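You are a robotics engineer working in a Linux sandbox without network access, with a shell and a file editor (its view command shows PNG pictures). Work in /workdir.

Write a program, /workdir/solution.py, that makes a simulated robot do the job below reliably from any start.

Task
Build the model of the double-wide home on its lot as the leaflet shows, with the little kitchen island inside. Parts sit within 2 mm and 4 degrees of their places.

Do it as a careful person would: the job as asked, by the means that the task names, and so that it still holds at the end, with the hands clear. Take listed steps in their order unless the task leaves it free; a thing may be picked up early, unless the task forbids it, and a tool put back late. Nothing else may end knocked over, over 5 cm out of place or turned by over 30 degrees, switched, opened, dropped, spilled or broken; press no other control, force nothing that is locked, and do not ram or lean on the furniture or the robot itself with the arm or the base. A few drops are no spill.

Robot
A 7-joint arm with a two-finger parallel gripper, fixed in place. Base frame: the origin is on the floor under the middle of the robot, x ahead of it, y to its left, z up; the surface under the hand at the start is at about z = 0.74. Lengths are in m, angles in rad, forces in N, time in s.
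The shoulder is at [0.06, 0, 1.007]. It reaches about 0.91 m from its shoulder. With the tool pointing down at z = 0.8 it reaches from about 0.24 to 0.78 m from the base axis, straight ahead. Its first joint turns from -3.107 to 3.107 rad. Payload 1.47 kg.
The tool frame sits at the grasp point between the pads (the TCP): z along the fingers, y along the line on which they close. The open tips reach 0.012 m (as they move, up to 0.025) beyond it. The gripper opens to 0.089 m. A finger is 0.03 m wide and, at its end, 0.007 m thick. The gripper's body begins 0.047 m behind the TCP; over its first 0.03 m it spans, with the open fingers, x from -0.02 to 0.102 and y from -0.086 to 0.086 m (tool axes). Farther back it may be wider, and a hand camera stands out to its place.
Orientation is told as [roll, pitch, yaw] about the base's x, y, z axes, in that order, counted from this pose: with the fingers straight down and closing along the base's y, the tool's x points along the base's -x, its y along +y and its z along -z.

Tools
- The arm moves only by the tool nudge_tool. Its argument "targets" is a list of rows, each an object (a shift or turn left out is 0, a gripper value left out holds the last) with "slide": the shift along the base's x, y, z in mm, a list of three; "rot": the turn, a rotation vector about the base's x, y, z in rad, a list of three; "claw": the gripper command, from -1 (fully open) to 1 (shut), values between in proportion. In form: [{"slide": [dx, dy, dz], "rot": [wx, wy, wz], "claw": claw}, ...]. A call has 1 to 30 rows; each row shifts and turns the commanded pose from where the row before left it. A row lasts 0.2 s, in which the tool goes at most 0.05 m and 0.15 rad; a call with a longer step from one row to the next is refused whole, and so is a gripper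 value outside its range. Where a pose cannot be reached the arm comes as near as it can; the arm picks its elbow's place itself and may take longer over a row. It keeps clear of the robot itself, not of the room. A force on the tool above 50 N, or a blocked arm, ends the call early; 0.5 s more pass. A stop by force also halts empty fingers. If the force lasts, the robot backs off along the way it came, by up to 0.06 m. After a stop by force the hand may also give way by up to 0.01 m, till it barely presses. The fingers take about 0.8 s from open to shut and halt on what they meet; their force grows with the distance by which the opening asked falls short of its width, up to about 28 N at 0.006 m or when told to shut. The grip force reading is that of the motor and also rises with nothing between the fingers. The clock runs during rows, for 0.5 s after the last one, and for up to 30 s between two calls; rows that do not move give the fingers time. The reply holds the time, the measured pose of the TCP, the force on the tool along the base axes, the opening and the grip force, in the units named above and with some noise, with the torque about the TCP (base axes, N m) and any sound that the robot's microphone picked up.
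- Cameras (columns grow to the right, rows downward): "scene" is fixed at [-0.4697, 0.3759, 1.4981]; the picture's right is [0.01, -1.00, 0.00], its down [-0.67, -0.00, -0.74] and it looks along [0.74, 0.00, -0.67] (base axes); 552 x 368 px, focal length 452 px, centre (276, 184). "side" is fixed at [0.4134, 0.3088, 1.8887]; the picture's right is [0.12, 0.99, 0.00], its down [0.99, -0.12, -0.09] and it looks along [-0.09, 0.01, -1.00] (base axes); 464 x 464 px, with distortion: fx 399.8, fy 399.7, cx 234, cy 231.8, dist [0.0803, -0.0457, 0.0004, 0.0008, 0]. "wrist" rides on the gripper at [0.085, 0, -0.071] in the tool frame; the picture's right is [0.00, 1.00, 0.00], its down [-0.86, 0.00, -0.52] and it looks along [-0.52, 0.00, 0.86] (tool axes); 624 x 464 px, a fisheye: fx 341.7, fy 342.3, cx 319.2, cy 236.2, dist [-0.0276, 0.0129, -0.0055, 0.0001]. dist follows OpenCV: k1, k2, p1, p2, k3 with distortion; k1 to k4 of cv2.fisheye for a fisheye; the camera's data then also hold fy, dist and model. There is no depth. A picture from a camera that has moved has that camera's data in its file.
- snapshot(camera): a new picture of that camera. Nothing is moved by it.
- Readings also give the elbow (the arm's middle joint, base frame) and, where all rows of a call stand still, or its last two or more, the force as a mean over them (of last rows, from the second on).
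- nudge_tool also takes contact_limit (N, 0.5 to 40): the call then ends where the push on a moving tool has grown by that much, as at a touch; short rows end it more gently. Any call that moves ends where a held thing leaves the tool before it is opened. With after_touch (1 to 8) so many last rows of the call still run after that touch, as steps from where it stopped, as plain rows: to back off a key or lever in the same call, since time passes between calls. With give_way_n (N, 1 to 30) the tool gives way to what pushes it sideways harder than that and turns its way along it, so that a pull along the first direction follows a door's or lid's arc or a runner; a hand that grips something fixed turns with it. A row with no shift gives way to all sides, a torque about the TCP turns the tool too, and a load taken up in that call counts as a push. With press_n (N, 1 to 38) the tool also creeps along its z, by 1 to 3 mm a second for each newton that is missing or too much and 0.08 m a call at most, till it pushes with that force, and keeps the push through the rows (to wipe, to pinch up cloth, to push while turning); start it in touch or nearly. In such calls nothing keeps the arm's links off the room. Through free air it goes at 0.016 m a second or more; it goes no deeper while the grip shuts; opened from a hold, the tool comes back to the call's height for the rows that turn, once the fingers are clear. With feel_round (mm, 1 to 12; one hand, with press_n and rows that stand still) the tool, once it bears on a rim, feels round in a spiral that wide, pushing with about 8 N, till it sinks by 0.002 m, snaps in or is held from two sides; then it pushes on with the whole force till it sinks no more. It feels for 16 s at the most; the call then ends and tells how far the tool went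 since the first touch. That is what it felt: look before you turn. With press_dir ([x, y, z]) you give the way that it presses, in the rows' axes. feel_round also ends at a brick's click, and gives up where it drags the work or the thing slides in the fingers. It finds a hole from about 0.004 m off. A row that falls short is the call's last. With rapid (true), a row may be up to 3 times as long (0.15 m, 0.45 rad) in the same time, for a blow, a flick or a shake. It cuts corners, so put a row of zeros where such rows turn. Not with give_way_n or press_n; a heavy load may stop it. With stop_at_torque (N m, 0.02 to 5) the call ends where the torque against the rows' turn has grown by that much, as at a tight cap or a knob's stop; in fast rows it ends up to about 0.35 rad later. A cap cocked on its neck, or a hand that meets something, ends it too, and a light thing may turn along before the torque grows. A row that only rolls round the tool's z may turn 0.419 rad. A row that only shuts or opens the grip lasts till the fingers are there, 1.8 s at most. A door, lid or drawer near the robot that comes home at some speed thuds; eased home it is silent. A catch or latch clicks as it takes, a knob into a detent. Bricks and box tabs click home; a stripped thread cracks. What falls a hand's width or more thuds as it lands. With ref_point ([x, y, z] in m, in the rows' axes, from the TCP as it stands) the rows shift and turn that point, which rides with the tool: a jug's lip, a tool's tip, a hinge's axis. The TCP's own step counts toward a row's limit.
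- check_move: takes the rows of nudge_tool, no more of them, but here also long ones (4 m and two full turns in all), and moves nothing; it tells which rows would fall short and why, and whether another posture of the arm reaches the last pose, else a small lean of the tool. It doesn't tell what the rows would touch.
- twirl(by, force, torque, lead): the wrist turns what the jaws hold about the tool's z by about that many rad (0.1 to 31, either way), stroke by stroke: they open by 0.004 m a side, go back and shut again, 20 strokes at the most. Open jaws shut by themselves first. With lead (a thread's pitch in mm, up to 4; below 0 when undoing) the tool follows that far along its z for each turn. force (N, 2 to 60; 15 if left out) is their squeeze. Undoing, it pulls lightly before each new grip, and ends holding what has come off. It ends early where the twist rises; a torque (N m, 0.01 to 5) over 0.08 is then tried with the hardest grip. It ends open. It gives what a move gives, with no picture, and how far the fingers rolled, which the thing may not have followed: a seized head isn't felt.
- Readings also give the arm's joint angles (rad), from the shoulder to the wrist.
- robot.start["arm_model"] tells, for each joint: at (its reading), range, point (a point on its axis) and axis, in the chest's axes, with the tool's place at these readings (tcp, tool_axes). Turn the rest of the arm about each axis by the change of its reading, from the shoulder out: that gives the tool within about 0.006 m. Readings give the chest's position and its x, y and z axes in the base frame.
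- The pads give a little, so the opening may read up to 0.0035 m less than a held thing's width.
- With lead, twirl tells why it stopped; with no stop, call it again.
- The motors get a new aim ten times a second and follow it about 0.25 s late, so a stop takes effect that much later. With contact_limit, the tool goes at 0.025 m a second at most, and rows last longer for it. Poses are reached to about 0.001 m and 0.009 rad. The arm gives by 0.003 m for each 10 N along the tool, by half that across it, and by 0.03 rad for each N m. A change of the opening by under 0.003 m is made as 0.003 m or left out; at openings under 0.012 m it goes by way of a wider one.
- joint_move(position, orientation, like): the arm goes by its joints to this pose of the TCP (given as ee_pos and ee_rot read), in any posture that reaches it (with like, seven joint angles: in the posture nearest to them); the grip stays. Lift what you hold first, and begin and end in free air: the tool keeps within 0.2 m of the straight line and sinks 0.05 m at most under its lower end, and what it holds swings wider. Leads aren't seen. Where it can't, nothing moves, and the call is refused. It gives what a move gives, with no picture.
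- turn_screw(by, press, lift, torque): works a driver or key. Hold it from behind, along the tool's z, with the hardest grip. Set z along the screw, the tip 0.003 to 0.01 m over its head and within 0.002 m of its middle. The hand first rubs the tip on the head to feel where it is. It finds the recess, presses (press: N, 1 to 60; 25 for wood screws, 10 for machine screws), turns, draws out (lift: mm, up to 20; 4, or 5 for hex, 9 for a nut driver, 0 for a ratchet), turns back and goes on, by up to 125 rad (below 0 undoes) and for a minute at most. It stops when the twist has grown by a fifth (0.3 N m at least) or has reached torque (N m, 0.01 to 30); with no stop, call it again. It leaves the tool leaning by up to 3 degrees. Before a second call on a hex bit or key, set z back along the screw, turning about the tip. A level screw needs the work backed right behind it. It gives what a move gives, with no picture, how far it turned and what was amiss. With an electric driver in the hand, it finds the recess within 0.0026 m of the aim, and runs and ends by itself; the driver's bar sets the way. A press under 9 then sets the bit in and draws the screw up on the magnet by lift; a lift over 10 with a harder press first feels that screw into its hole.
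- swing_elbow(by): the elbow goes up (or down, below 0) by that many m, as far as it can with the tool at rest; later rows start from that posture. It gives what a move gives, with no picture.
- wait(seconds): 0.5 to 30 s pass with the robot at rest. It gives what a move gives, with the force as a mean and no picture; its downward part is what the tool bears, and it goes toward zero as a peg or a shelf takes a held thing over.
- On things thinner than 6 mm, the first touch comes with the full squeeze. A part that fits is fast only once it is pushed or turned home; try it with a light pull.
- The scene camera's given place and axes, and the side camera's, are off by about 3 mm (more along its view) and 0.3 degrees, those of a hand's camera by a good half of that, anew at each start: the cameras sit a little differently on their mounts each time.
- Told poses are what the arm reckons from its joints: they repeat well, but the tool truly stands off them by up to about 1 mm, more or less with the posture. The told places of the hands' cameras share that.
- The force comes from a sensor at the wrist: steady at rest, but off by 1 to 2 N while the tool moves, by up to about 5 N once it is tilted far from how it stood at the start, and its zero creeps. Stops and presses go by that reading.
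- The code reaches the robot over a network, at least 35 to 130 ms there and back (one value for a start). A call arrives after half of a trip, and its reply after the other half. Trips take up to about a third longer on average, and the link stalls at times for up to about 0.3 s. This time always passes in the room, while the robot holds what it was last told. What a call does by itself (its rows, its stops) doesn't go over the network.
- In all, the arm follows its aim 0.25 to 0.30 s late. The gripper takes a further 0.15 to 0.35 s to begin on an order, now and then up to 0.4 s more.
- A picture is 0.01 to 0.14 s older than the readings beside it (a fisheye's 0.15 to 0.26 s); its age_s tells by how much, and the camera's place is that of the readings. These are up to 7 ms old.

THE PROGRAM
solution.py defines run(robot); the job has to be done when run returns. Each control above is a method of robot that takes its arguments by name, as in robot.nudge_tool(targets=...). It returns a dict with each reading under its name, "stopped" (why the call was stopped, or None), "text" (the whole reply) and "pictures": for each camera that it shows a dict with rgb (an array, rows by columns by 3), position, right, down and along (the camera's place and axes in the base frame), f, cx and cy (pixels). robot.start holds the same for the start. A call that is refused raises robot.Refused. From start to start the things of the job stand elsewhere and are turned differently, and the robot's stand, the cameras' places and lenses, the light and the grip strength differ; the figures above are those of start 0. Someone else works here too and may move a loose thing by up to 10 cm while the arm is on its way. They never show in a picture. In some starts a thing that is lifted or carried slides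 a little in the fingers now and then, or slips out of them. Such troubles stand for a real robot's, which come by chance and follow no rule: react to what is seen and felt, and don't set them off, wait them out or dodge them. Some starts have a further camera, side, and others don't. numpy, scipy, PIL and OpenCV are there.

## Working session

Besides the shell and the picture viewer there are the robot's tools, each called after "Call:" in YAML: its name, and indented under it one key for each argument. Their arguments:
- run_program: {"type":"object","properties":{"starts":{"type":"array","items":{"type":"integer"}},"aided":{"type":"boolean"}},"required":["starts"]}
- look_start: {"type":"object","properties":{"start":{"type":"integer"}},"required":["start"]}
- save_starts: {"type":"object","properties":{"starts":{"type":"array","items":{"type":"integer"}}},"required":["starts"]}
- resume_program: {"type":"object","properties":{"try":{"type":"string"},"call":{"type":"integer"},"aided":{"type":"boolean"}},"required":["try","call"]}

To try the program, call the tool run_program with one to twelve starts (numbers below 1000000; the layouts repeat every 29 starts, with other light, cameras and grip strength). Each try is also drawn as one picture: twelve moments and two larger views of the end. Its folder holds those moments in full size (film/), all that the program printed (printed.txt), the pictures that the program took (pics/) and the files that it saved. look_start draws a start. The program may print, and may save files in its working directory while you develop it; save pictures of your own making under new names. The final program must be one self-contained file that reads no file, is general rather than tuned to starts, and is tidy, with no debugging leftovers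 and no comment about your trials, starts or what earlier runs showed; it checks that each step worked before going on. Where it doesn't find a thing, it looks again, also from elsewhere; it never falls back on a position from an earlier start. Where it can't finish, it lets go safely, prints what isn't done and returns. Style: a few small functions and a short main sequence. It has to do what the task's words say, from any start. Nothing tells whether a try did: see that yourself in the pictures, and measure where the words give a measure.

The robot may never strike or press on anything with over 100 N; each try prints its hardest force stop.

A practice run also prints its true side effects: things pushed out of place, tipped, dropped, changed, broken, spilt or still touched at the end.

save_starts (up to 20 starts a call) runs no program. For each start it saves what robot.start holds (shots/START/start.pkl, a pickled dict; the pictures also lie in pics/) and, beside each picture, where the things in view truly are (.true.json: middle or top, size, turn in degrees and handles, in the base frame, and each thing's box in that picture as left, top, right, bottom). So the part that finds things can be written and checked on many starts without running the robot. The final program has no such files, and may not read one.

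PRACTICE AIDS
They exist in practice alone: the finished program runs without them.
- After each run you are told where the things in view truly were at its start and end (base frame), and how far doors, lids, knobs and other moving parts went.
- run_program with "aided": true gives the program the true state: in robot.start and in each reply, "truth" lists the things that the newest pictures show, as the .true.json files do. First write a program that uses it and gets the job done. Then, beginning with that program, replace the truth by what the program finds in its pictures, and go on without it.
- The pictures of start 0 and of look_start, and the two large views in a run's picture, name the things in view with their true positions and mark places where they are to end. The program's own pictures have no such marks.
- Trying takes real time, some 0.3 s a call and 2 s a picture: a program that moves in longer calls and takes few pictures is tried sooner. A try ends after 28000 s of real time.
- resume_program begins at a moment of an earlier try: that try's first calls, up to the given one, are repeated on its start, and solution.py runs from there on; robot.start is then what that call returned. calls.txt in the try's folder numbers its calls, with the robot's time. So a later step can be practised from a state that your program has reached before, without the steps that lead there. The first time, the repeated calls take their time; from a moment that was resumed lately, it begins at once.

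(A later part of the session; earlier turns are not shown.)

View /workdir/runs/024_start128/film.png

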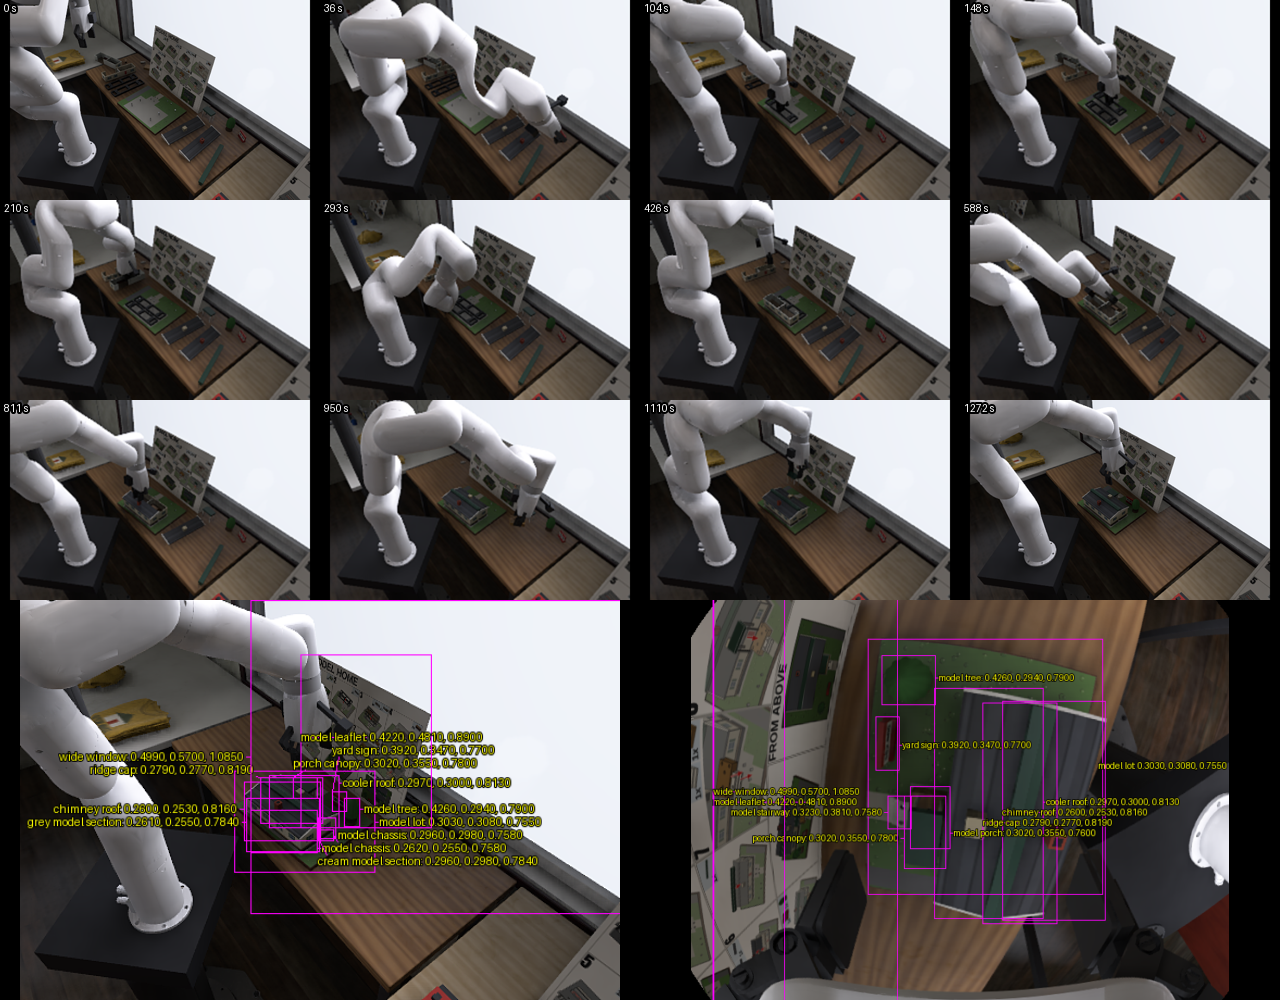

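```bash
cd /workdir; wc -l src/*.py; cat src/00_head.py src/10_geometry.py src/20_kit.py
```

```text
   28 src/00_head.py
  210 src/10_geometry.py
  158 src/20_kit.py
  169 src/30_vision.py
  208 src/35_find.py
  216 src/40_arm.py
  171 src/50_plan.py
  220 src/60_site.py
  221 src/70_job.py
 1601 total
"""Builds the model of the double-wide home on its lot, in the order of the leaflet.

Every part is known by its shape and is found and measured by its edges in the wrist camera's
pictures. Lengths are in mm, and poses are 4x4 matrices in the base frame unless said otherwise.
"""
import collections
import contextlib
import copy
import heapq
import itertools

import cv2
import numpy as np
from numpy.linalg import inv, norm
from scipy.optimize import least_squares
from scipy.spatial import ConvexHull
from scipy.spatial.transform import Rotation

TABLE = 740.0
RANDOM = np.random.default_rng(0)


class Failed(Exception):
    """A step did not work out."""


class Slipped(Failed):
    """The held part has left the fingers."""
# ---------------------------------------------------------------- geometry

def frame(p=(0, 0, 0), R=np.eye(3)):
    T = np.eye(4)
    T[:3, :3], T[:3, 3] = R, p
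    return T


def twist(v):
    """The pose given by a shift and a rotation vector."""
    return frame(v[:3], Rotation.from_rotvec(v[3:]).as_matrix())


def twists(v):
    T = np.tile(np.eye(4), (len(v), 1, 1))
    T[:, :3, 3], T[:, :3, :3] = v[:, :3], Rotation.from_rotvec(v[:, 3:]).as_matrix()
    return T


def untwist(T):
    return np.r_[T[:3, 3], Rotation.from_matrix(T[:3, :3]).as_rotvec()]


def flat(x=0, y=0, z=0, yaw=0):
    return twist([x, y, z, 0, 0, yaw])


def pitched(angle):
    return twist([0, 0, 0, 0, angle, 0])


def apply(T, P):
    return P @ T[:3, :3].T + T[:3, 3]


def unit(v):
    return v / (norm(v, axis=-1, keepdims=True) + 1e-12)


def heading(T):
    return np.arctan2(T[1, 0], T[0, 0])


def box(x0, x1, y0, y1, z0, z1):
    return np.array(list(itertools.product((x0, x1), (y0, y1), (z0, z1))), float)


def block(x, y, z0, z1):
    return box(-x, x, -y, y, z0, z1)


def bar(x0, x1, *section):
    """A bar along x with the given (y, z) cross-section."""
    return np.array([(x, y, z) for x in (x0, x1) for y, z in section], float)


def ring(x, y, z, r, n=20):
    a = np.arange(n) * 2 * np.pi / n
    return np.stack([x + r * np.cos(a), y + r * np.sin(a), np.full(n, z)], 1)


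def lathe(x, y, *profile):
    """An upright round body with the given (z, radius) profile."""
    return np.vstack([ring(x, y, z, r) for z, r in profile])


def outline(z, *corners):
    return np.array([(x, y, z) for x, y in corners], float)


def stripe(x0, x1, y, z):
    return np.linspace((x0, y, z), (x1, y, z), 7)


class Solid:
    """The convex body round some corners."""

    def __init__(self, corners):
        hull = ConvexHull(corners)
        faces = hull.equations
        self.planes = faces[np.unique(faces.round(4) + 0.0, axis=0, return_index=True)[1]]
        self.low, self.high, self.middle = corners.min(0), corners.max(0), corners.mean(0)
        self.radius, self.volume = norm(corners - self.middle, axis=1).max(), hull.volume
        self.edges = [(corners[tri[k - 1]], corners[tri[k - 2]], faces[f, :3], faces[beside[k], :3])
                      for f, (tri, beside) in enumerate(zip(hull.simplices, hull.neighbors)) for k in range(3)
                      if beside[k] > f and faces[f, :3] @ faces[beside[k], :3] < 0.9995]

    def distance(self, P):
        """How far the points are outside, at least."""
        Q = np.ascontiguousarray(P.reshape(-1, 3).T)
        by_planes = (self.planes[:, :3] @ Q + self.planes[:, 3:]).max(0)
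        by_box = norm(Q - Q.clip(self.low[:, None], self.high[:, None]), axis=0)
        return np.where(by_box > 0, np.maximum(by_planes, by_box), by_planes).reshape(P.shape[:-1])

    def hides(self, P, eye, shrink):
        """Which of the lines from the points to the eye pass through the body."""
        hidden = norm(np.cross(unit(P - eye), self.middle - eye), axis=1) < self.radius - shrink
        start = P[hidden] @ self.planes[:, :3].T + self.planes[:, 3] + shrink
        rate = (eye - P[hidden]) @ self.planes[:, :3].T + 1e-9
        cross = -start / rate
        hidden[hidden] = np.where(rate < 0, cross, 0).max(1, initial=0) < np.where(rate > 0, cross, 1).min(1, initial=1)
        return hidden


class Shape:
    """Convex solids with outlines drawn on them, and sample points at every step along all edges.

    The coat is a tint and the heights at which it begins and ends. Each mark is a tint and spots that have it.
    A sighting of the shape counts from the score sure on.
    """

    def __init__(self, solids, outlines=(), coat=(), marks=(), step=2.0, sure=0.35):
        self.solids, self.step, self.sure = [Solid(corners) for corners in solids], step, sure
        self.corners = np.vstack(solids)
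        self.low, self.high = self.corners.min(0), self.corners.max(0)
        self.tall = self.high[2] > 200
        self.middle = np.average([solid.middle for solid in self.solids], 0, [solid.volume for solid in self.solids])
        edges = [edge for solid in self.solids for edge in solid.edges]
        for line in outlines:
            normal = unit(np.cross(line, np.roll(line, -1, 0)).sum(0))
            edges += [(p, q, normal, normal) for p, q in zip(line, np.roll(line, -1, 0))]
        rows, run = [], 0.0
        for p, q, a, b in edges:
            n, run = divmod(run + norm(q - p) / step, 1)
            rows += [(p + (q - p) * (k + 0.5) / n, unit(q - p), a, b) for k in range(int(n))]
        P, D, a, b = np.moveaxis(np.array(rows), 1, 0)
        cos = (a * b).sum(1, keepdims=True)
        sides = unit(a - cos * b) - b / 2, unit(b - cos * a) - a / 2, unit(a + b)
        filled = sum(self.distance(P + 0.2 * side) < 0 for side in sides)
        real = (cos[:, 0] > 0.9999) | (filled == 0) | (filled == 2)
        self.points, self.along, self.faces = P[real], D[real], np.stack([a, b])[:, real]
        self.round = ((cos > 0.9) & (cos < 0.9999))[real, 0]
        self.hollow = (filled == 2)[real] & ~self.round
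        self.paint = [(coat[0], self.skin(coat[1:])), *marks] if coat else marks

    def skin(self, heights):
        """Spots on the faces, away from the edges, from the first height to the second, from the third to the fourth..."""
        P = RANDOM.uniform(self.low - 0.5, self.high + 0.5, (40000, 3))
        P = P[(np.searchsorted(heights, P[:, 2]) % 2 == 1) & (abs(self.distance(P) - 0.15) < 0.15)][:1000]
        return P[norm(P[:, None] - self.points, axis=2).min(1) > 1.2][:300]

    def distance(self, P):
        return np.min([solid.distance(P) for solid in self.solids], 0)

    def hides(self, P, eye, shrink=0.15):
        return np.any([solid.hides(P, eye, shrink) for solid in self.solids], 0)

    def seen_from(self, eye):
        """Which edge points show from there. Round surfaces show only their outline."""
        a, b = (unit(eye - self.points) * self.faces).sum(-1)
        seen = np.where(self.round, a * b < 0, (np.maximum(a, b) > 0.05) | self.hollow)
        seen[seen] = ~self.hides(self.points[seen], eye)
        return seen


class Thing:
    """Something with a shape and, once it is found, a pose. It looks the same when it is turned by turn."""

    def __init__(self, name, shape, pose=None, turn=2 * np.pi):
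        self.name, self.shape, self.pose, self.turn = name, shape, pose, turn

    def at(self, pose):
        twin = copy.copy(self)
        twin.pose = pose
        return twin

    def centre(self):
        return apply(self.pose, self.shape.middle)

    def angle(self, a, b):
        """By about how much two poses of it are turned against each other."""
        return min(norm((a @ flat(yaw=yaw) - b)[:3, :3]) for yaw in np.arange(0, 6.28, self.turn)) / 2 ** 0.5

    def rests(self):
        """The different poses in which it can rest at the origin of a level top, upright first."""
        corners, middle = self.shape.corners, self.shape.middle
        hull = Solid(corners).planes
        heights = -hull @ np.r_[middle, 1]
        stable = ((middle + heights[:, None] * hull[:, :3]) @ hull[:, :3].T + hull[:, 3] > -0.001).sum(1) == 1
        rests, turns = [np.eye(4)], [flat(yaw=yaw) for yaw in np.arange(0, 6.28, self.turn)]
        for height, down in sorted(zip(heights[stable], hull[stable, :3].tolist())):
            R = Rotation.align_vectors([[0, 0, -1], [1, 0, 0]], [down, [1, 0.1, 0]], [1e6, 1])[0].as_matrix()
            rest = frame([0, 0, height], R) @ frame(-middle)
            as_upright = np.allclose(np.sort(apply(rest, corners)[:, 2]), np.sort(corners[:, 2]), atol=0.01)
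            if not as_upright and all((other @ turn)[2, :3] @ down > -0.96 for other in rests for turn in turns):
                rests.append(rest)
        return rests


def obstacle(pose, *solids):
    return Thing('obstacle', Shape(solids, step=500), pose)


def clearance(centres, radii, things, enough=15.0):
    """How far each set of balls keeps from the things, up to enough."""
    Q = np.ascontiguousarray(centres.reshape(-1, 3).T)
    radii = np.broadcast_to(radii, centres.shape[:-1]).ravel()
    gap = np.full(len(radii), enough)
    for thing in things:
        back = inv(thing.pose)
        P = back[:3, :3] @ Q + back[:3, 3:]
        near = np.maximum(thing.shape.low[:, None] - P, P - thing.shape.high[:, None]).max(0) < radii + gap
        if near.any():
            gap[near] = np.minimum(gap[near], thing.shape.distance(P[:, near].T) - radii[near])
    return gap.reshape(centres.shape[:-1]).min(-1)


def intrusion(thing, others):
    """How deep a thing would stand in the others."""
    return -clearance(apply(thing.pose, np.vstack([thing.shape.points, *(solid.middle for solid in thing.shape.solids)])), 0, others)
# ---------------------------------------------------------------- the kit
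# A part's frame has its origin in the middle of its underside and x along its length.
# A tint is the logarithm of red / green, blue / green and brightness, against the lot's concrete, and how loosely that holds.

CONCRETE, GRASS, BLACK, SLATE = (0, 0, 0, 1), (-0.3, -0.45, -0.35, 1), (0, 0.06, -1.2, 1.2), (-0.02, 0.09, -0.6, 1)
GREY, CREAM, SAND, BRICK = (-0.03, 0.03, 0, 1), (0.02, -0.07, -0.1, 1), (0.05, -0.14, 0.3, 1), (0.62, -0.11, -0.5, 1)
PINE, TEAL, LEAF = (-0.29, -0.07, -0.8, 1), (-0.19, 0.06, -0.45, 1.1), (-0.55, -0.6, -0.95, 1)
RED, OAK, TAUPE, MAROON = (0.8, 0.03, -0.6, 1.3), (0.16, -0.18, -0.15, 1.3), (0.1, -0.06, -0.15, 1.5), (0.5, -0.14, -1.4, 1.5)


def peg(x, y, z0, z1, r):
    return lathe(x, y, (z0, r), (z1 - 0.45 * r, r), (z1, 0.55 * r))


def lot_shape():
    pegs = [peg(x, y, 11, 30, 2.9) for x in (-70, 70) for y in (12.25, 67.5)] + [peg(-106, -65.6, 11, 19.5, 2.9)]
    pegs += [peg(x + side * apart, y, 11, 19.2, 2.0) for side in (-1, 1)
             for x, apart, y in ((30, 12, -36.6), (30, 9, -64.1), (-45.3, 13, -85.75))]
    concrete = outline(11.75, (103.2, 97.8), (-103.2, 97.8), (-103.2, -19), (-1.85, -19), (-1.85, -59.7), (14, -59.7),
                       (14, -106.7), (46, -106.7), (46, -59.7), (61.85, -59.7), (61.85, -19), (103.2, -19))
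    driveway = outline(11.75, (111, -106.7), (141, -106.7), (141, 59), (111, 59))
    lawn = outline(11.3, *itertools.product((-135, -105, -75, -45, -15, 75, 100), (-35, -98)))
    return Shape([block(144.3, 106.7, 0, 11.2)] + pegs, [concrete, driveway], marks=[(GRASS, lawn)], step=3, sure=0.34)


def leaflet_shape():
    def on_board(*spots):
        return np.array([(x, 0.1673 * z - 47.2, z) for x, z in spots])
    paper = on_board(*itertools.product((-205, 50, 190), range(10, 100, 20)))
    board = bar(-210, 210, (-47, 0), (-46, 0), (3.2, 300), (4.2, 300))
    return Shape([board], [on_board((78, 14), (170, 14), (170, 81), (78, 81))], marks=[(CONCRETE, paper)], step=5, sure=0.42)


def chassis_shape():
    rails = [box(-98, 98, 18 * side, 23 * side, 0, 12) for side in (-1, 1)]
    bars = [box(x0, x1, -18, 18, 0, 12) for x0, x1 in ((-98, -94), (-78, -62), (-6, 6), (62, 78), (94, 98))]
    return Shape(rails + bars, [ring(x, 0, 12, 3.35) for x in (-70, 70)], (BLACK, -1))


def section_shape(tint, doorway, fittings):
    """The doorway, from one x to another, is in the marriage wall at +y."""
    walls = [box(-100, 100, -27.4, -24.4, 5, 40), box(-100, doorway[0], 24.4, 27.4, 5, 40),
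             box(doorway[1], 100, 24.4, 27.4, 5, 40)]
    walls += [box(x0, x1, -24.4, 24.4, 5, top) for x0, x1, top in ((-100, -97, 40), (-2, 2, 33), (97, 100, 40))]
    return Shape([block(100, 27.4, 0, 5)] + walls + fittings, [ring(x, 0, 5, 3.35) for x in (-70, 70)], (tint, 6))


def roof_shape(tint, x, y, top, outlines=()):
    """The high edge is at +y, and the cooler or chimney measures 2x by 2y."""
    plug = np.vstack([block(96.5, 24, 3.3, 6), block(94.3, 21.8, 0, 0)])
    slope = bar(-101, 101, (-31, 6), (-31, 9.8), (21.5, 22.8), (21.5, 6))
    gables = [bar(101 * side, 104 * side, (-31, 6), (-31, 9.8), (27.5, 24.2), (27.5, 6)) for side in (-1, 1)]
    solids = [plug, slope, box(-101, 101, 21.5, 27.5, 6, 8), box(-x, x, -6 - y, y - 6, 12, top)] + gables
    return Shape(solids, outlines, (SLATE, -1, 24), [(tint, outline(top, *itertools.product((-5.3, 5.3), (-11, -6, -1))))])


def ridge_shape():
    keel = bar(-100.3, 100.3, (-5.6, 14.3), (5.6, 14.3), (-5.6, 3), (5.6, 3), (-3.4, 0), (3.4, 0))
    cap = bar(-100.3, 100.3, (-9, 14.3), (9, 14.3), (-9, 22), (9, 22), (-3, 24.4), (3, 24.4))
    return Shape([keel, cap], coat=(PINE, -1))


def island_shape():
    solids = [block(16.95, 5.95, 0, 11.5), block(17.95, 6.45, 11.5, 13)]
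    return Shape(solids, coat=(MAROON, -1, 11), marks=[(TAUPE, stripe(-14, 14, 0, 13))], step=1)


def stairway_shape():
    steps = [box(-15, 15, y0, y1, 0, top) for y0, y1, top in ((0.1, 11.9, 12), (-5.9, 0.1, 8), (-11.9, -5.9, 4))]
    holes = [ring(x, 5.1, 12, 2.5) for x in (-9, 9)] + [ring(x, 5.1, 0, 2.5)[::-1] for x in (-9, 9)]
    return Shape(steps, holes, (GREY, -1), step=1.5)


def porch_shape():
    holes = [(x, y) for x in (-24, 24) for y in (-12, 12)] + [(-12, 0), (12, 0)]
    return Shape([block(28.9, 19.95, 0, 16)], [ring(x, y, 16, 2.4) for x, y in holes], (OAK, -1), step=1.5)


def canopy_shape():
    posts = [lathe(x, y, (0, 1.25), (1, 2.1), (47.5, 2.1)) for x in (-24, 24) for y in (-12, 12)]
    return Shape([block(27.7, 15.25, 47.5, 56)] + posts, coat=(TEAL, 48), step=1.5, sure=0.3)


def sign_shape():
    label = np.array([(-20.2, -2.8, 10.3), (20.2, -2.8, 10.3), (20.2, -2.8, 27.4), (-20.2, -2.8, 27.4)])
    solids = [block(21, 7, 0, 8.5), block(21, 2.8, 8.5, 36)]
    return Shape(solids, [label, label * [-1, -1, 1]], (RED, -1, 10, 28), step=1.5)


def tree_shape():
    crown = lathe(0, 0, (23.4, 16), (26, 18.5), (49, 18.5), (65, 12.8), (71, 7.5), (77.6, 0.7))
    solids = [lathe(0, 0, (0, 16), (9.7, 15.1)), lathe(0, 0, (9.7, 4.5), (23.4, 4.5)), crown]
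    return Shape(solids, coat=(LEAF, 24), sure=0.2)


class Part(Thing):
    """A part of the kit, which has its seat (x, y, z, yaw) on its holder and sinks into it by depth.

    Each hold is a place between the pads, the line on which they close and the width there. The spare holds
    are for a part that has tumbled. The part comes down aside in the lot's y and is aimed from the height hover.
    """

    def __init__(self, name, shape, holder, seat, depth, holds, spare, aside=0.0, turn=2 * np.pi, hover=None):
        super().__init__(name, shape, None, turn)
        self.holder, self.seat, self.depth, self.hover, self.aside = holder, flat(*seat), depth, hover or depth + 10, aside
        self.holds, self.shunned = [(*hold, 0.0) for hold in holds] + [(*hold, 2.5) for hold in spare], []
        self.small = shape.high[0] < 25

    def seats(self):
        return [self.holder.pose @ self.seat @ flat(yaw=yaw) for yaw in np.arange(0, 6.28, self.turn)]

    def seated(self):
        """Whether it is in its seat, on a holder that is in its own."""
        if self.pose is None or self.holder.pose is None or isinstance(self.holder, Part) and not self.holder.seated():
            return False
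        return min(self.offset(seat) for seat in self.seats()) < 2.6

    def offset(self, pose):
        """How far its corners, or the ends of its axis if it is round, are from where they would be in this pose."""
        return norm(apply(self.pose - pose, self.shape.corners * (1 if self.turn > 1 else [0, 0, 1])), axis=1).max()


def kit(lot):
    """The parts in the order of the leaflet's steps."""
    half, (X, Y, Z), chassis = np.pi, np.eye(3), chassis_shape()
    by_crossbar = [((0, 0, 8), X, 12)], [((0, 0, 6), Y, 46), ((0, 18, 6), Z, 12), ((0, -18, 6), Z, 12)]
    by_partition = [((0, 0, 27), X, 4)], [((0, 0, 20), Y, 54.8), ((0, 18, 20), Z, 40), ((0, -18, 20), Z, 40)]
    by_eaves = (0, -1.75, 9), Y, 58.5
    grey = Part('grey section', section_shape(GREY, (12, 75), [box(4, 60, -24.4, -15.4, 5, 17.1)]),
                lot, (0, 67.5, 24, half), 6, *by_partition)
    cream = Part('cream section', section_shape(CREAM, (-75, -12), [peg(x, 0, 5, 10, 1.8) for x in (-50, -30)]),
                 lot, (0, 12.25, 24), 6, *by_partition, -4)
    flue = outline(36, (-4, -10), (4, -10), (4, -2), (-4, -2))
    porch = Part('porch', porch_shape(), lot, (30, -36.6, 12), 7.2,
                 [((0, 0, 9), X, 57.8), ((0, 0, 9), Y, 40)], [((0, 0, 8), Z, 16)], -6, half)
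    return [
        Part('back chassis', chassis, lot, (0, 67.5, 12), 18, *by_crossbar, turn=half),
        Part('front chassis', chassis, lot, (0, 12.25, 12), 18, *by_crossbar, turn=half),
        grey,
        cream,
        Part('island', island_shape(), cream, (-40, 0, 5), 5,
             [((0, 0, 8), X, 35.9), ((0, 0, 8), Y, 12.9)], [((0, 0, 6.5), Z, 13)], turn=half, hover=40),
        Part('chimney roof', roof_shape(BRICK, 7, 7, 36, [flue]), grey, (0, 0, 34), 6,
             [((0, -6, 29), X, 14)], [by_eaves, ((0, -6, 18), Z, 36)]),
        Part('cooler roof', roof_shape(SAND, 9, 8, 31), cream, (0, 0, 34), 6,
             [((0, -6, 27), X, 18)], [by_eaves, ((0, -6, 15.5), Z, 31)], -4),
        Part('ridge cap', ridge_shape(), lot, (0, 39.9, 66.3), 14,
             [((x, 0, 20), Y, 18) for x in (-22, 22)], [((x, 0, 12.2), Z, 24.4) for x in (-22, 22)], turn=half),
        porch,
        Part('stairway', stairway_shape(), lot, (30, -69.2, 12), 7.2,
             [((0, 2, 7), X, 30), ((0, 0, 4), Y, 23.8)], [((0, 5, 6), Z, 12)], -4),
        Part('canopy', canopy_shape(), porch, (0, 0, 0), 16,
             [((0, 0, 52), X, 55.4), ((0, 0, 52), Y, 30.6)], [((0, 0, 51.75), Z, 8.5)], -4, half),
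        Part('sign', sign_shape(), lot, (-45.3, -85.75, 12), 7.2,
             [((0, 0, 24), X, 42), ((0, 0, 28), Y, 5.6)], [((0, 0, 6), X, 42), ((0, 0, 18), Z, 36)], turn=half),
        Part('tree', tree_shape(), lot, (-106, -65.6, 12), 7.5,
             [((0, 0, 38), axis, 36.4) for axis in ring(0, 0, 0, 1, 12)[:6]], [], turn=half / 6),
    ]
```

```bash
cd /workdir; cat src/40_arm.py src/50_plan.py
```

```text
# ---------------------------------------------------------------- the arm

SHOULDER = np.array([60.0, 0.0, 1007.0])
LINKS = [(0, 0, 0), (-90, 0, 0), (90, 0, 293), (90, 52.5, 0), (90, 77.5, 342.5), (90, 0, 0), (-90, 76, 247)]
JOINT_LOW = np.array([-3.0, -1.98, -3.0, 0.0, -3.0, -1.6, -3.0])
JOINT_HIGH = np.array([3.0, 2.0, 3.0, 3.11, 3.0, 3.05, 3.0])
DOWN = np.diag([-1.0, 1.0, -1.0, 1.0])
WIDEST = 88.8
MAST = np.array([-100.0, 170.0])
POLE = obstacle(np.eye(4), lathe(*MAST, (TABLE, 62), (1700, 62)))
COLUMN = obstacle(np.eye(4), lathe(*SHOULDER[:2], (TABLE, 72), (1060, 72)))


def about(axis, angle):
    """Rotation matrices about x (0) or z (2), for one angle or many."""
    c, s = np.cos(angle), np.sin(angle)
    o, l = 0 * c, 0 * c + 1
    rows = [l, o, o, o, c, -s, o, s, c] if axis == 0 else [c, -s, o, s, c, o, o, o, l]
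    return np.stack(rows, -1).reshape(*np.shape(angle), 3, 3)


def link_frames(q):
    """Origin and axes of each link, the tool last, for one posture or many."""
    p, R, frames = SHOULDER, np.eye(3), []
    for i, (turn, a, d) in enumerate(LINKS):
        p = p + R[..., 0] * a
        R = R @ about(0, np.radians(turn)) @ about(2, np.pi - q[..., i] if i == 3 else q[..., i])
        p = p + R[..., 2] * d
        frames.append((p, R))
    return frames


def tool_at(q):
    return frame(*link_frames(q)[6])


def postures(tool):
    """Joint angles that give this tool pose, in closed form for many angles of the last joint."""
    q7 = np.tile(np.linspace(-2.99, 2.99, 300), 2)
    square = about(0, np.pi / 2)
    R6 = tool[:3, :3] @ about(2, -q7) @ square
    v = np.einsum('nji,nj->ni', R6, SHOULDER - tool[:3, 3] + 247 * tool[:3, 2] + 76 * R6[:, :, 0])
    upper, fore = np.hypot(52.5, 293), np.hypot(77.5, 342.5)
    with np.errstate(invalid='ignore'):
        q4 = np.arccos((upper ** 2 + fore ** 2 - (v * v).sum(1)) / (2 * upper * fore))
        q4 -= np.arctan2(52.5, 293) + np.arctan2(77.5, 342.5)
        v5 = (about(2, -q4) @ [-52.5, -293, 0] - [77.5, -342.5, 0]) @ square
        q6 = np.arcsin(v5[:, 2] / np.hypot(v[:, 0], v[:, 1]))
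    q6 = np.r_[q6[:300], np.pi - q6[300:]] - np.arctan2(v[:, 1], v[:, 0])
    R56 = square @ about(2, q6)
    u = np.einsum('nij,nj->ni', R56, v)
    q5 = np.arctan2(v5[:, 1], v5[:, 0]) - np.arctan2(u[:, 1], u[:, 0])
    R3 = R6 @ np.swapaxes(square @ about(2, q4) @ square @ about(2, q5) @ R56, 1, 2)
    q1, q3 = np.arctan2(R3[:, 1, 2], R3[:, 0, 2]), np.arctan2(R3[:, 2, 1], -R3[:, 2, 0])
    q2 = np.arccos(np.clip(R3[:, 2, 2], -1, 1))
    q = np.vstack([np.stack([q1 + k * np.pi, q2 * (1 - 2 * k), q3 + k * np.pi, np.pi - q4, q5, q6, q7], 1) for k in (0, 1)])
    q = (q + np.pi) % (2 * np.pi) - np.pi
    return q[((q > JOINT_LOW) & (q < JOINT_HIGH)).all(1)]


def awkwardness(q):
    """Zero for an arm that lies in one upright plane, with its joints far from their ends and its elbow off the mast."""
    from_mast = norm(link_frames(q)[3][0][..., :2] - MAST, axis=-1)
    near_ends = np.maximum(abs(q[..., 3:] - [1.65, 0, 0.75, 0]) - [1.25, 1.4, 1.85, 2.85], 0) @ [3, 2, 2, 2]
    return abs(q[..., 2]) + 0.4 * abs(q[..., 4]) + near_ends + 0.03 * np.maximum(175 - from_mast, 0)


def tip(opening):
    """How far the finger tips reach beyond the tool frame."""
    return np.sqrt(55 ** 2 - (opening / 2 - 9) ** 2) - 29.9


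def hand_balls(*openings):
    """Balls (x, y, z, radius) in the tool frame that fill the fingers at these openings, the gripper and the camera."""
    side = [(0, 24, -102, 34), (0, 12, -135, 40)]
    for opening in openings:
        half, end = opening / 2, tip(opening)
        side += [(x, half + r, end - up, r) for up, r in ((3, 3.5), (9, 4.4), (17, 5.2), (26, 6.2), (36, 7.2))
                 for x in np.linspace(r - 15.5, 15.5 - r, 5)]
        side += [(x, half + 12, end - 48, 12) for x in (-7, 7)] + [(0, half + 17, end - 66, 19), (0, half + 29, end - 64, 13)]
    middle = [(88, 0, -76, 20), (55, 0, -92, 16), (-44, 0, -108, 28), (0, 0, -180, 45), (0, 0, -240, 55)]
    return np.vstack([side, np.array(side) * [1, -1, 1, 1], middle])


def hand_shape(opening):
    """What may hide things from the wrist camera, in the tool frame."""
    y, z = opening / 2, tip(opening)
    solids = [box(-38, 38, -52, 52, -150, -62)]
    for side in (1, -1):
        solids.append(bar(-16, 16, (y + 3, z), (y + 8, z), (y + 3, z - 42), (y + 20, z - 42)) * [1, side, 1])
        solids.append(bar(-19, 19, (y + 3, z - 36), (y + 20, z - 36), (y + 36, z - 58), (y + 30, z - 72),
                          (10, -90), (10, -70)) * [1, side, 1])
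    return [Solid(corners) for corners in solids]


def forearm_room(q, obstacles):
    """How far the forearm keeps from the obstacles in each posture."""
    frames = link_frames(q)
    (elbow, _), (wrist, _) = frames[3], frames[5]
    return clearance(elbow[:, None] + (wrist - elbow)[:, None] * np.linspace(0, 1, 6)[:, None], 72, obstacles)


def room(q, balls, obstacles):
    """For each posture, how far the forearm and these balls at the tool keep from the robot's stand and from each obstacle."""
    p, R = link_frames(q)[6]
    hand, radii = p[:, None] + balls[:, :3] @ np.swapaxes(R, 1, 2), balls[:, 3]
    gaps = [np.minimum(clearance(hand, radii, [one]), forearm_room(q, [one])) for one in (POLE, *obstacles)]
    return np.stack([clearance(hand, radii, [COLUMN]), *gaps], 1)


def posture(tool, obstacles, like=None):
    """The handiest posture for a tool pose that has room and is near to like; None if there is none."""
    q = postures(tool)
    cost = awkwardness(q) + (0 if like is None else 2 * np.maximum(abs(q - like).max(1, initial=0) - 0.7, 0))
    q, cost = q[cost < 3], cost[cost < 3]
    gap = forearm_room(q, [POLE, *obstacles])
    return q[np.where(gap > 5, cost - gap / 50, np.inf).argmin()] if (gap > 5).any() else None


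def between(a, b, step):
    """Postures from a to b such that no part of the arm goes much more than step from one to the next."""
    n = int(abs(b - a) @ [600, 600, 400, 400, 250, 250, 130] / step) + 2
    return a + (b - a) * np.linspace(0, 1, n)[:, None]


def route(start, goal, balls, obstacles):
    """The lowest chain of postures from start to goal whose straight links keep clear, or None.

    Only near its ends may it be as close to an obstacle as they are.
    """
    stops, ways = [start, goal], [(0, 0), (70, 0), (150, 0), (250, 0), (70, 70), (70, -70), (130, 130), (130, -130)]
    for q, up, (back, aside) in itertools.product((start, goal), (0, 30, 70, 140, 260), ways):
        x, y = unit(SHOULDER[:2] - tool_at(q)[:2, 3])
        stops.append(posture(flat(x * back - y * aside, y * back + x * aside, up) @ tool_at(q), obstacles, q) if up or back else None)
    stops = np.array([q for q in stops if q is not None])
    places, ends = link_frames(stops)[6][0], room(stops[:2], balls, obstacles)

    def is_clear(q):
        away = norm(link_frames(q)[6][0][:, None] - places[:2], axis=2)
        return (room(q, balls, obstacles) >= (ends - 1 + away[..., None] / 25).min(1).clip(max=12)).all(1)

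    queue, done, free = [(0.0, 0.0, [0])], set(), np.flatnonzero(is_clear(stops))
    while queue:
        _, cost, path = heapq.heappop(queue)
        here = path[-1]
        if here in done or len(path) > 1 and not is_clear(between(*stops[path[-2:]], 12)).all():
            continue
        if here == 1:
            return stops[path]
        done.add(here)
        for k in free:
            more = cost + 40 + norm(places[k] - places[here]) + 2 * abs(places[k, 2] - places[here, 2])
            heapq.heappush(queue, (more + norm(places[k] - places[1]), more, path + [k]))
    return None


class Arm:
    """The robot's controls in mm and poses, with the latest readings and the pose that the tool is aimed at."""

    def __init__(self, robot):
        self.robot, self.aim, self.width = robot, None, 0.0
        self.note(robot.start)

    def note(self, reply):
        """Takes in the readings. The width is that of what the fingers are meant to hold."""
        turn = Rotation.from_euler('xyz', reply['ee_rot']).as_matrix()
        self.tool = frame(1000 * np.array(reply['ee_pos']), turn) @ DOWN
        self.q = np.array(reply['joint angles'])
        self.opening = 1000 * reply['opening']
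        self.stopped = reply.get('stopped')
        if self.aim is None or self.stopped or norm((self.aim - self.tool)[:3, 3]) > 5:
            self.aim = self.tool
        if self.width and (self.opening < self.width / 2 or 'left the tool' in (self.stopped or '')):
            self.width = 0.0
            raise Slipped('it slipped out of the fingers')

    def swing(self, q):
        """Goes straight by the joints to this posture, in shorter steps where a long one is refused."""
        tool, span, reply = tool_at(q), abs(q - self.q).max(), None
        angles = Rotation.from_matrix((tool @ DOWN)[:3, :3]).as_euler('xyz')
        if span < 1.5:
            with contextlib.suppress(self.robot.Refused):
                reply = self.robot.joint_move(position=(tool[:3, 3] / 1000).tolist(), orientation=angles.tolist(), like=q.tolist())
        if reply is None and span > 0.3:
            self.swing((self.q + q) / 2)
            return self.swing(q)
        if reply is None:
            raise Failed('the arm refuses the move')
        self.aim = tool
        self.note(reply)
        if self.stopped or abs(q - self.q).max() > span / 2 + 0.1:
            raise Failed('the arm did not get there')

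    def slide(self, goal, step=25.0, **limits):
        """Goes straight to this tool pose, by rows of at most step."""
        shift = goal[:3, 3] - self.aim[:3, 3]
        turn = Rotation.from_matrix(goal[:3, :3] @ self.aim[:3, :3].T).as_rotvec()
        n = int(np.clip(np.ceil(max(norm(shift) / step, norm(turn) / 0.1)), 1, 30))
        self.aim = goal
        self.note(self.robot.nudge_tool(targets=[{'slide': (shift / n).tolist(), 'rot': (turn / n).tolist()}] * n, **limits))

    def press(self, force, **search):
        """Bears straight down with this force."""
        self.note(self.robot.nudge_tool(targets=[{}] * 5, press_n=force, press_dir=[0, 0, -1], **search))
        self.aim = self.tool

    def rise(self, height, step=25.0):
        self.slide(flat(z=height) @ self.aim, step)

    def open(self, opening):
        self.width = 0.0
        self.note(self.robot.nudge_tool(targets=[{'claw': float(np.clip(1 - 2 * opening / WIDEST, -1, 1))}]))

    def picture(self):
        self.note(self.robot.wait(seconds=0.5))
        return self.robot.snapshot(camera='wrist')['pictures']['wrist']
# ---------------------------------------------------------------- choosing a grip

SPARE = 10.0
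CRUISE = 115.0
RETREAT = 30.0
Move = collections.namedtuple('Move', 'cost reach grip width goal', defaults=[None] * 4)


def slab(height):
    """The table with a layer of this height on it."""
    return obstacle(flat(z=TABLE), block(2000, 2000, -100, height))


def placed(tools, balls):
    """The centres of the tool's balls for many poses of it."""
    return tools[:, None, :3, 3] + balls[:, :3] @ np.swapaxes(tools[:, :3, :3], 1, 2)


def aloft(tool, balls, height=CRUISE):
    """The tool raised till all its balls are at this height over the table."""
    return flat(z=max(TABLE + height - (apply(tool, balls[:, :3])[:, 2] - balls[:, 3]).min(), 0)) @ tool


def load_balls(part, grip):
    """Balls on a part's edges, in the frame of the tool that holds it."""
    P = apply(inv(grip), part.shape.points[::len(part.shape.points) // 80])
    return np.c_[P, np.full(len(P), 2.0)]


def lean(tools):
    return np.arccos(np.clip(-tools[..., 2, 2], -1, 1))


def grips(part, rolls):
    """The ways to hold a part where it lies: tool poses in its frame before and after the fingers close, widths and costs.

    Deep, central grips are best. A hand that is rolled to one side gets to tight places, but tips the part as it closes.
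    """
    found = []
    ways = itertools.product((0, np.pi), np.arange(36) * np.pi / 18, (0, -4, 4, -9, 9, -16, 16, -24, 24), range(-2, 17, 2))
    flip, pitch, shift, depth = np.array(list(ways)).T
    for centre, axis, width, extra in part.holds:
        base = Rotation.align_vectors([axis], [[0, 1, 0]])[0]
        tools = twists(np.c_[np.zeros((len(flip), 3)), (base * Rotation.from_euler('zy', np.c_[flip, pitch])).as_rotvec()])
        tools[:, :3, 3] = centre + tools[:, :3, 0] * shift[:, None] + tools[:, :3, 2] * (depth - tip(width))[:, None]
        keep = lean(part.pose @ tools) < 1.1
        tools, pivot = tools[keep], flat(z=tip(width) - 5)
        pad = np.array(list(itertools.product((width / 2 - 1.2, 1.2 - width / 2), range(-12, 13, 4), np.arange(0.5, 24, 2))))
        touching = part.shape.distance(placed(tools, pad[:, [1, 0, 2]] * [1, 1, -1] + [0, 0, tip(width)])) < 0
        area, overlap = (how(np.split(touching * what, 2, 1), 2).min(0) for how, what in ((np.sum, 8), (np.max, pad[:, 2])))
        cost = abs(shift[keep]) / 12 - np.log(area.clip(25, 250) / 250) / 2 + (18.5 - overlap).clip(0) / 15 + (width < 6) / 2 + extra
        for roll in rolls:
            tilt = roll * min(0.1, 1.8 / width)
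            good = (area > 20) & (overlap - abs(tilt) * width / 2 > 2.4) & (abs(roll) * lean(part.pose @ tools) < 1.5)
            reaches = tools[good] @ pivot @ twist([0, 0, 0, tilt, 0, 0]) @ inv(pivot)
            found.append((reaches, tools[good], np.full(good.sum(), width), cost[good] + 2 * bool(roll) + abs(roll) / 3))
    return [np.concatenate(column) for column in zip(*found)]


def leeway(tools, widths, things, steps, enough, bulk=1.0):
    """How far the open hand keeps from the things when it goes back along its fingers and up by each of the steps."""
    gap = np.where(lean(tools) < 1.1, enough, 0)
    for width in set(widths):
        balls = hand_balls(width + SPARE, width + 5)
        for back, up in steps:
            todo = (widths == width) & (gap > 1)
            if todo.any():
                centres = placed(tools[todo] @ flat(z=-back), balls) + [0, 0, up]
                gap[todo] = np.minimum(gap[todo], clearance(centres, balls[:, 3] * bulk, things, enough))
    return gap


def snugness(tools, widths, part):
    """The cost of how near the open hand comes to the part that it is to hold."""
    gap = leeway(part.pose @ tools, widths, [part], ((0, 0), (15, 0), (RETREAT, 0), (RETREAT, 25), (RETREAT, 70)), 3.0)
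    return np.where(gap > 1.2, (2.2 - gap).clip(0), np.inf)


def difficulty(tools, widths, things):
    """The cost of bringing the hand to each of these poses among the things, and up from it; infinite where it does not fit."""
    gap = leeway(tools, widths, things, ((0, 0), (0, 12), (0, 30), (0, 70), (15, 0), (RETREAT, 0), (RETREAT, 30), (RETREAT, 80)), 15.0, 1.15)
    return 2.5 * lean(tools) + np.where(gap > 1, 1.2 / gap.clip(1), np.inf)


def approach(tool, balls, obstacles, height=CRUISE):
    """The postures above this tool pose and at it, or None if the arm does not get there."""
    low = posture(tool, obstacles)
    high = None if low is None else posture(aloft(tool, balls, height), obstacles, low)
    return None if high is None or room(np.array([high, low]), balls, []).min() < 8 else np.array([high, low])


def plan(part, goals, things, rolls=range(-3, 4)):
    """The best move that takes the part to one of the goals.

    The finger tips may just touch the table. A small part may be let go a little above it, where leaning fingers get no lower.
    """
    reaches, tools, widths, costs = grips(part, rolls)
    for tool in part.shunned:
        costs += 0.6 * (norm(tools[:, :3, :3] - tool[:3, :3], axis=(1, 2)) < 0.3)
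    things, leans = [slab(-1.5), *things], np.min([np.full(len(tools), np.inf)] + [lean(goal @ tools) for goal in goals], 0)
    least = np.where(leans < 1.1, costs + 2.5 * (lean(part.pose @ reaches) + leans), np.inf)
    best, strains = Move(np.inf), {}
    on_table = all(apply(goal, part.shape.corners)[:, 2].min() < TABLE + 1 for goal in goals)

    def strain(place, tool, width):
        key = place.tobytes(), tool[:3, :3].round(2).tobytes()
        if key not in strains:
            q = approach(place @ tool, np.vstack([load_balls(part, tool), hand_balls(width)]), things)
            strains[key] = np.inf if q is None else awkwardness(q).max()
        return strains[key]

    for batch in np.array_split(np.argsort(least), len(least) // 100 + 1):
        batch = batch[least[batch] < best.cost]
        taking = costs[batch] + difficulty(part.pose @ reaches[batch], widths[batch], things)
        batch, taking = batch[taking < best.cost], taking[taking < best.cost]
        taking += snugness(reaches[batch], widths[batch], part)
        batch, taking = batch[taking < best.cost], taking[taking < best.cost]
        for goal, lift in itertools.product(goals, (0, 6, 12) if part.small and on_table else (0,)):
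            for k, cost in zip(batch, taking + lift / 4 + difficulty(flat(z=lift) @ goal @ tools[batch], widths[batch], things)):
                for place, tool in ((part.pose, reaches[k]), (flat(z=lift) @ goal, tools[k])):
                    cost += strain(place, tool, widths[k]) if cost < best.cost else 0
                if cost < best.cost:
                    best = Move(cost, reaches[k], tools[k], widths[k], goal)
    return best


def free_places(part, rest, table, things):
    """For each of several headings, the pose in which the part would have most room when it rests steadily like this."""
    P, corners = load_balls(part, np.eye(4))[::2], apply(rest, part.shape.corners)
    if ConvexHull(corners[corners[:, 2] < 1.5, :2]).equations[:, 2].max() > -1.5:
        return []
    spots, places = twists(np.array([(x, y, 0, 0, 0, 0) for x in range(-500, 421, 20) for y in range(-300, -39, 20)])), []
    for yaw in np.arange(8) * np.pi / 4:
        poses = spots @ flat(yaw=yaw) @ rest
        x, y, _ = np.moveaxis(placed(poses, P), -1, 0)
        gaps = np.minimum(clearance(placed(table @ poses, P), 0, things, 70.0), np.min([x + 540, 450 - x, y + 345], (0, 2)))
        remote = abs(norm((table @ poses)[:, :2, 3] - SHOULDER[:2], axis=1) - 480) + 3 * np.maximum(poses[:, 1, 3] + 120, 0)
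        best = np.where(gaps > 12, gaps - remote / 10, -np.inf).argmax()
        places += [table @ poses[best]] if gaps[best] > 12 else []
    return places


def stepping_stones(part, places, goals, things, limit=np.inf):
    """Those of the places from which the part gets to one of the goals at about the least cost, and below the limit."""
    costs = [plan(part.at(place), goals, things, [0]).cost for place in places]
    return [place for place, cost in zip(places, costs) if cost < min(limit, min(costs) + 1)]


def next_move(part, table, things):
    """The best next move of a part.

    If no good grip takes it to its seat, it is put down on a free place: upright, or else as few moves from that as can be.
    """
    things = [thing for thing in things if thing is not part]
    direct = plan(part, part.seats(), things)
    if direct.cost > 5:
        upright, *others = [free_places(part, rest, table, things) for rest in part.rests()]
        goals = stepping_stones(part, upright, part.seats(), things, direct.cost - 1.5)
        for _ in range(4):
            move = plan(part, goals, things)
            if move.cost < np.inf:
                return move
            if direct.cost == np.inf:
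                goals = [place for places in others for place in stepping_stones(part, places, goals, things)]
    return direct


def move_aside(part, table, things):
    """The best move that takes a part from where it is in the way to a free place."""
    places = [place for rest in part.rests() for place in free_places(part, rest, table, things)]
    return plan(part, places, [thing for thing in things if thing is not part])
```

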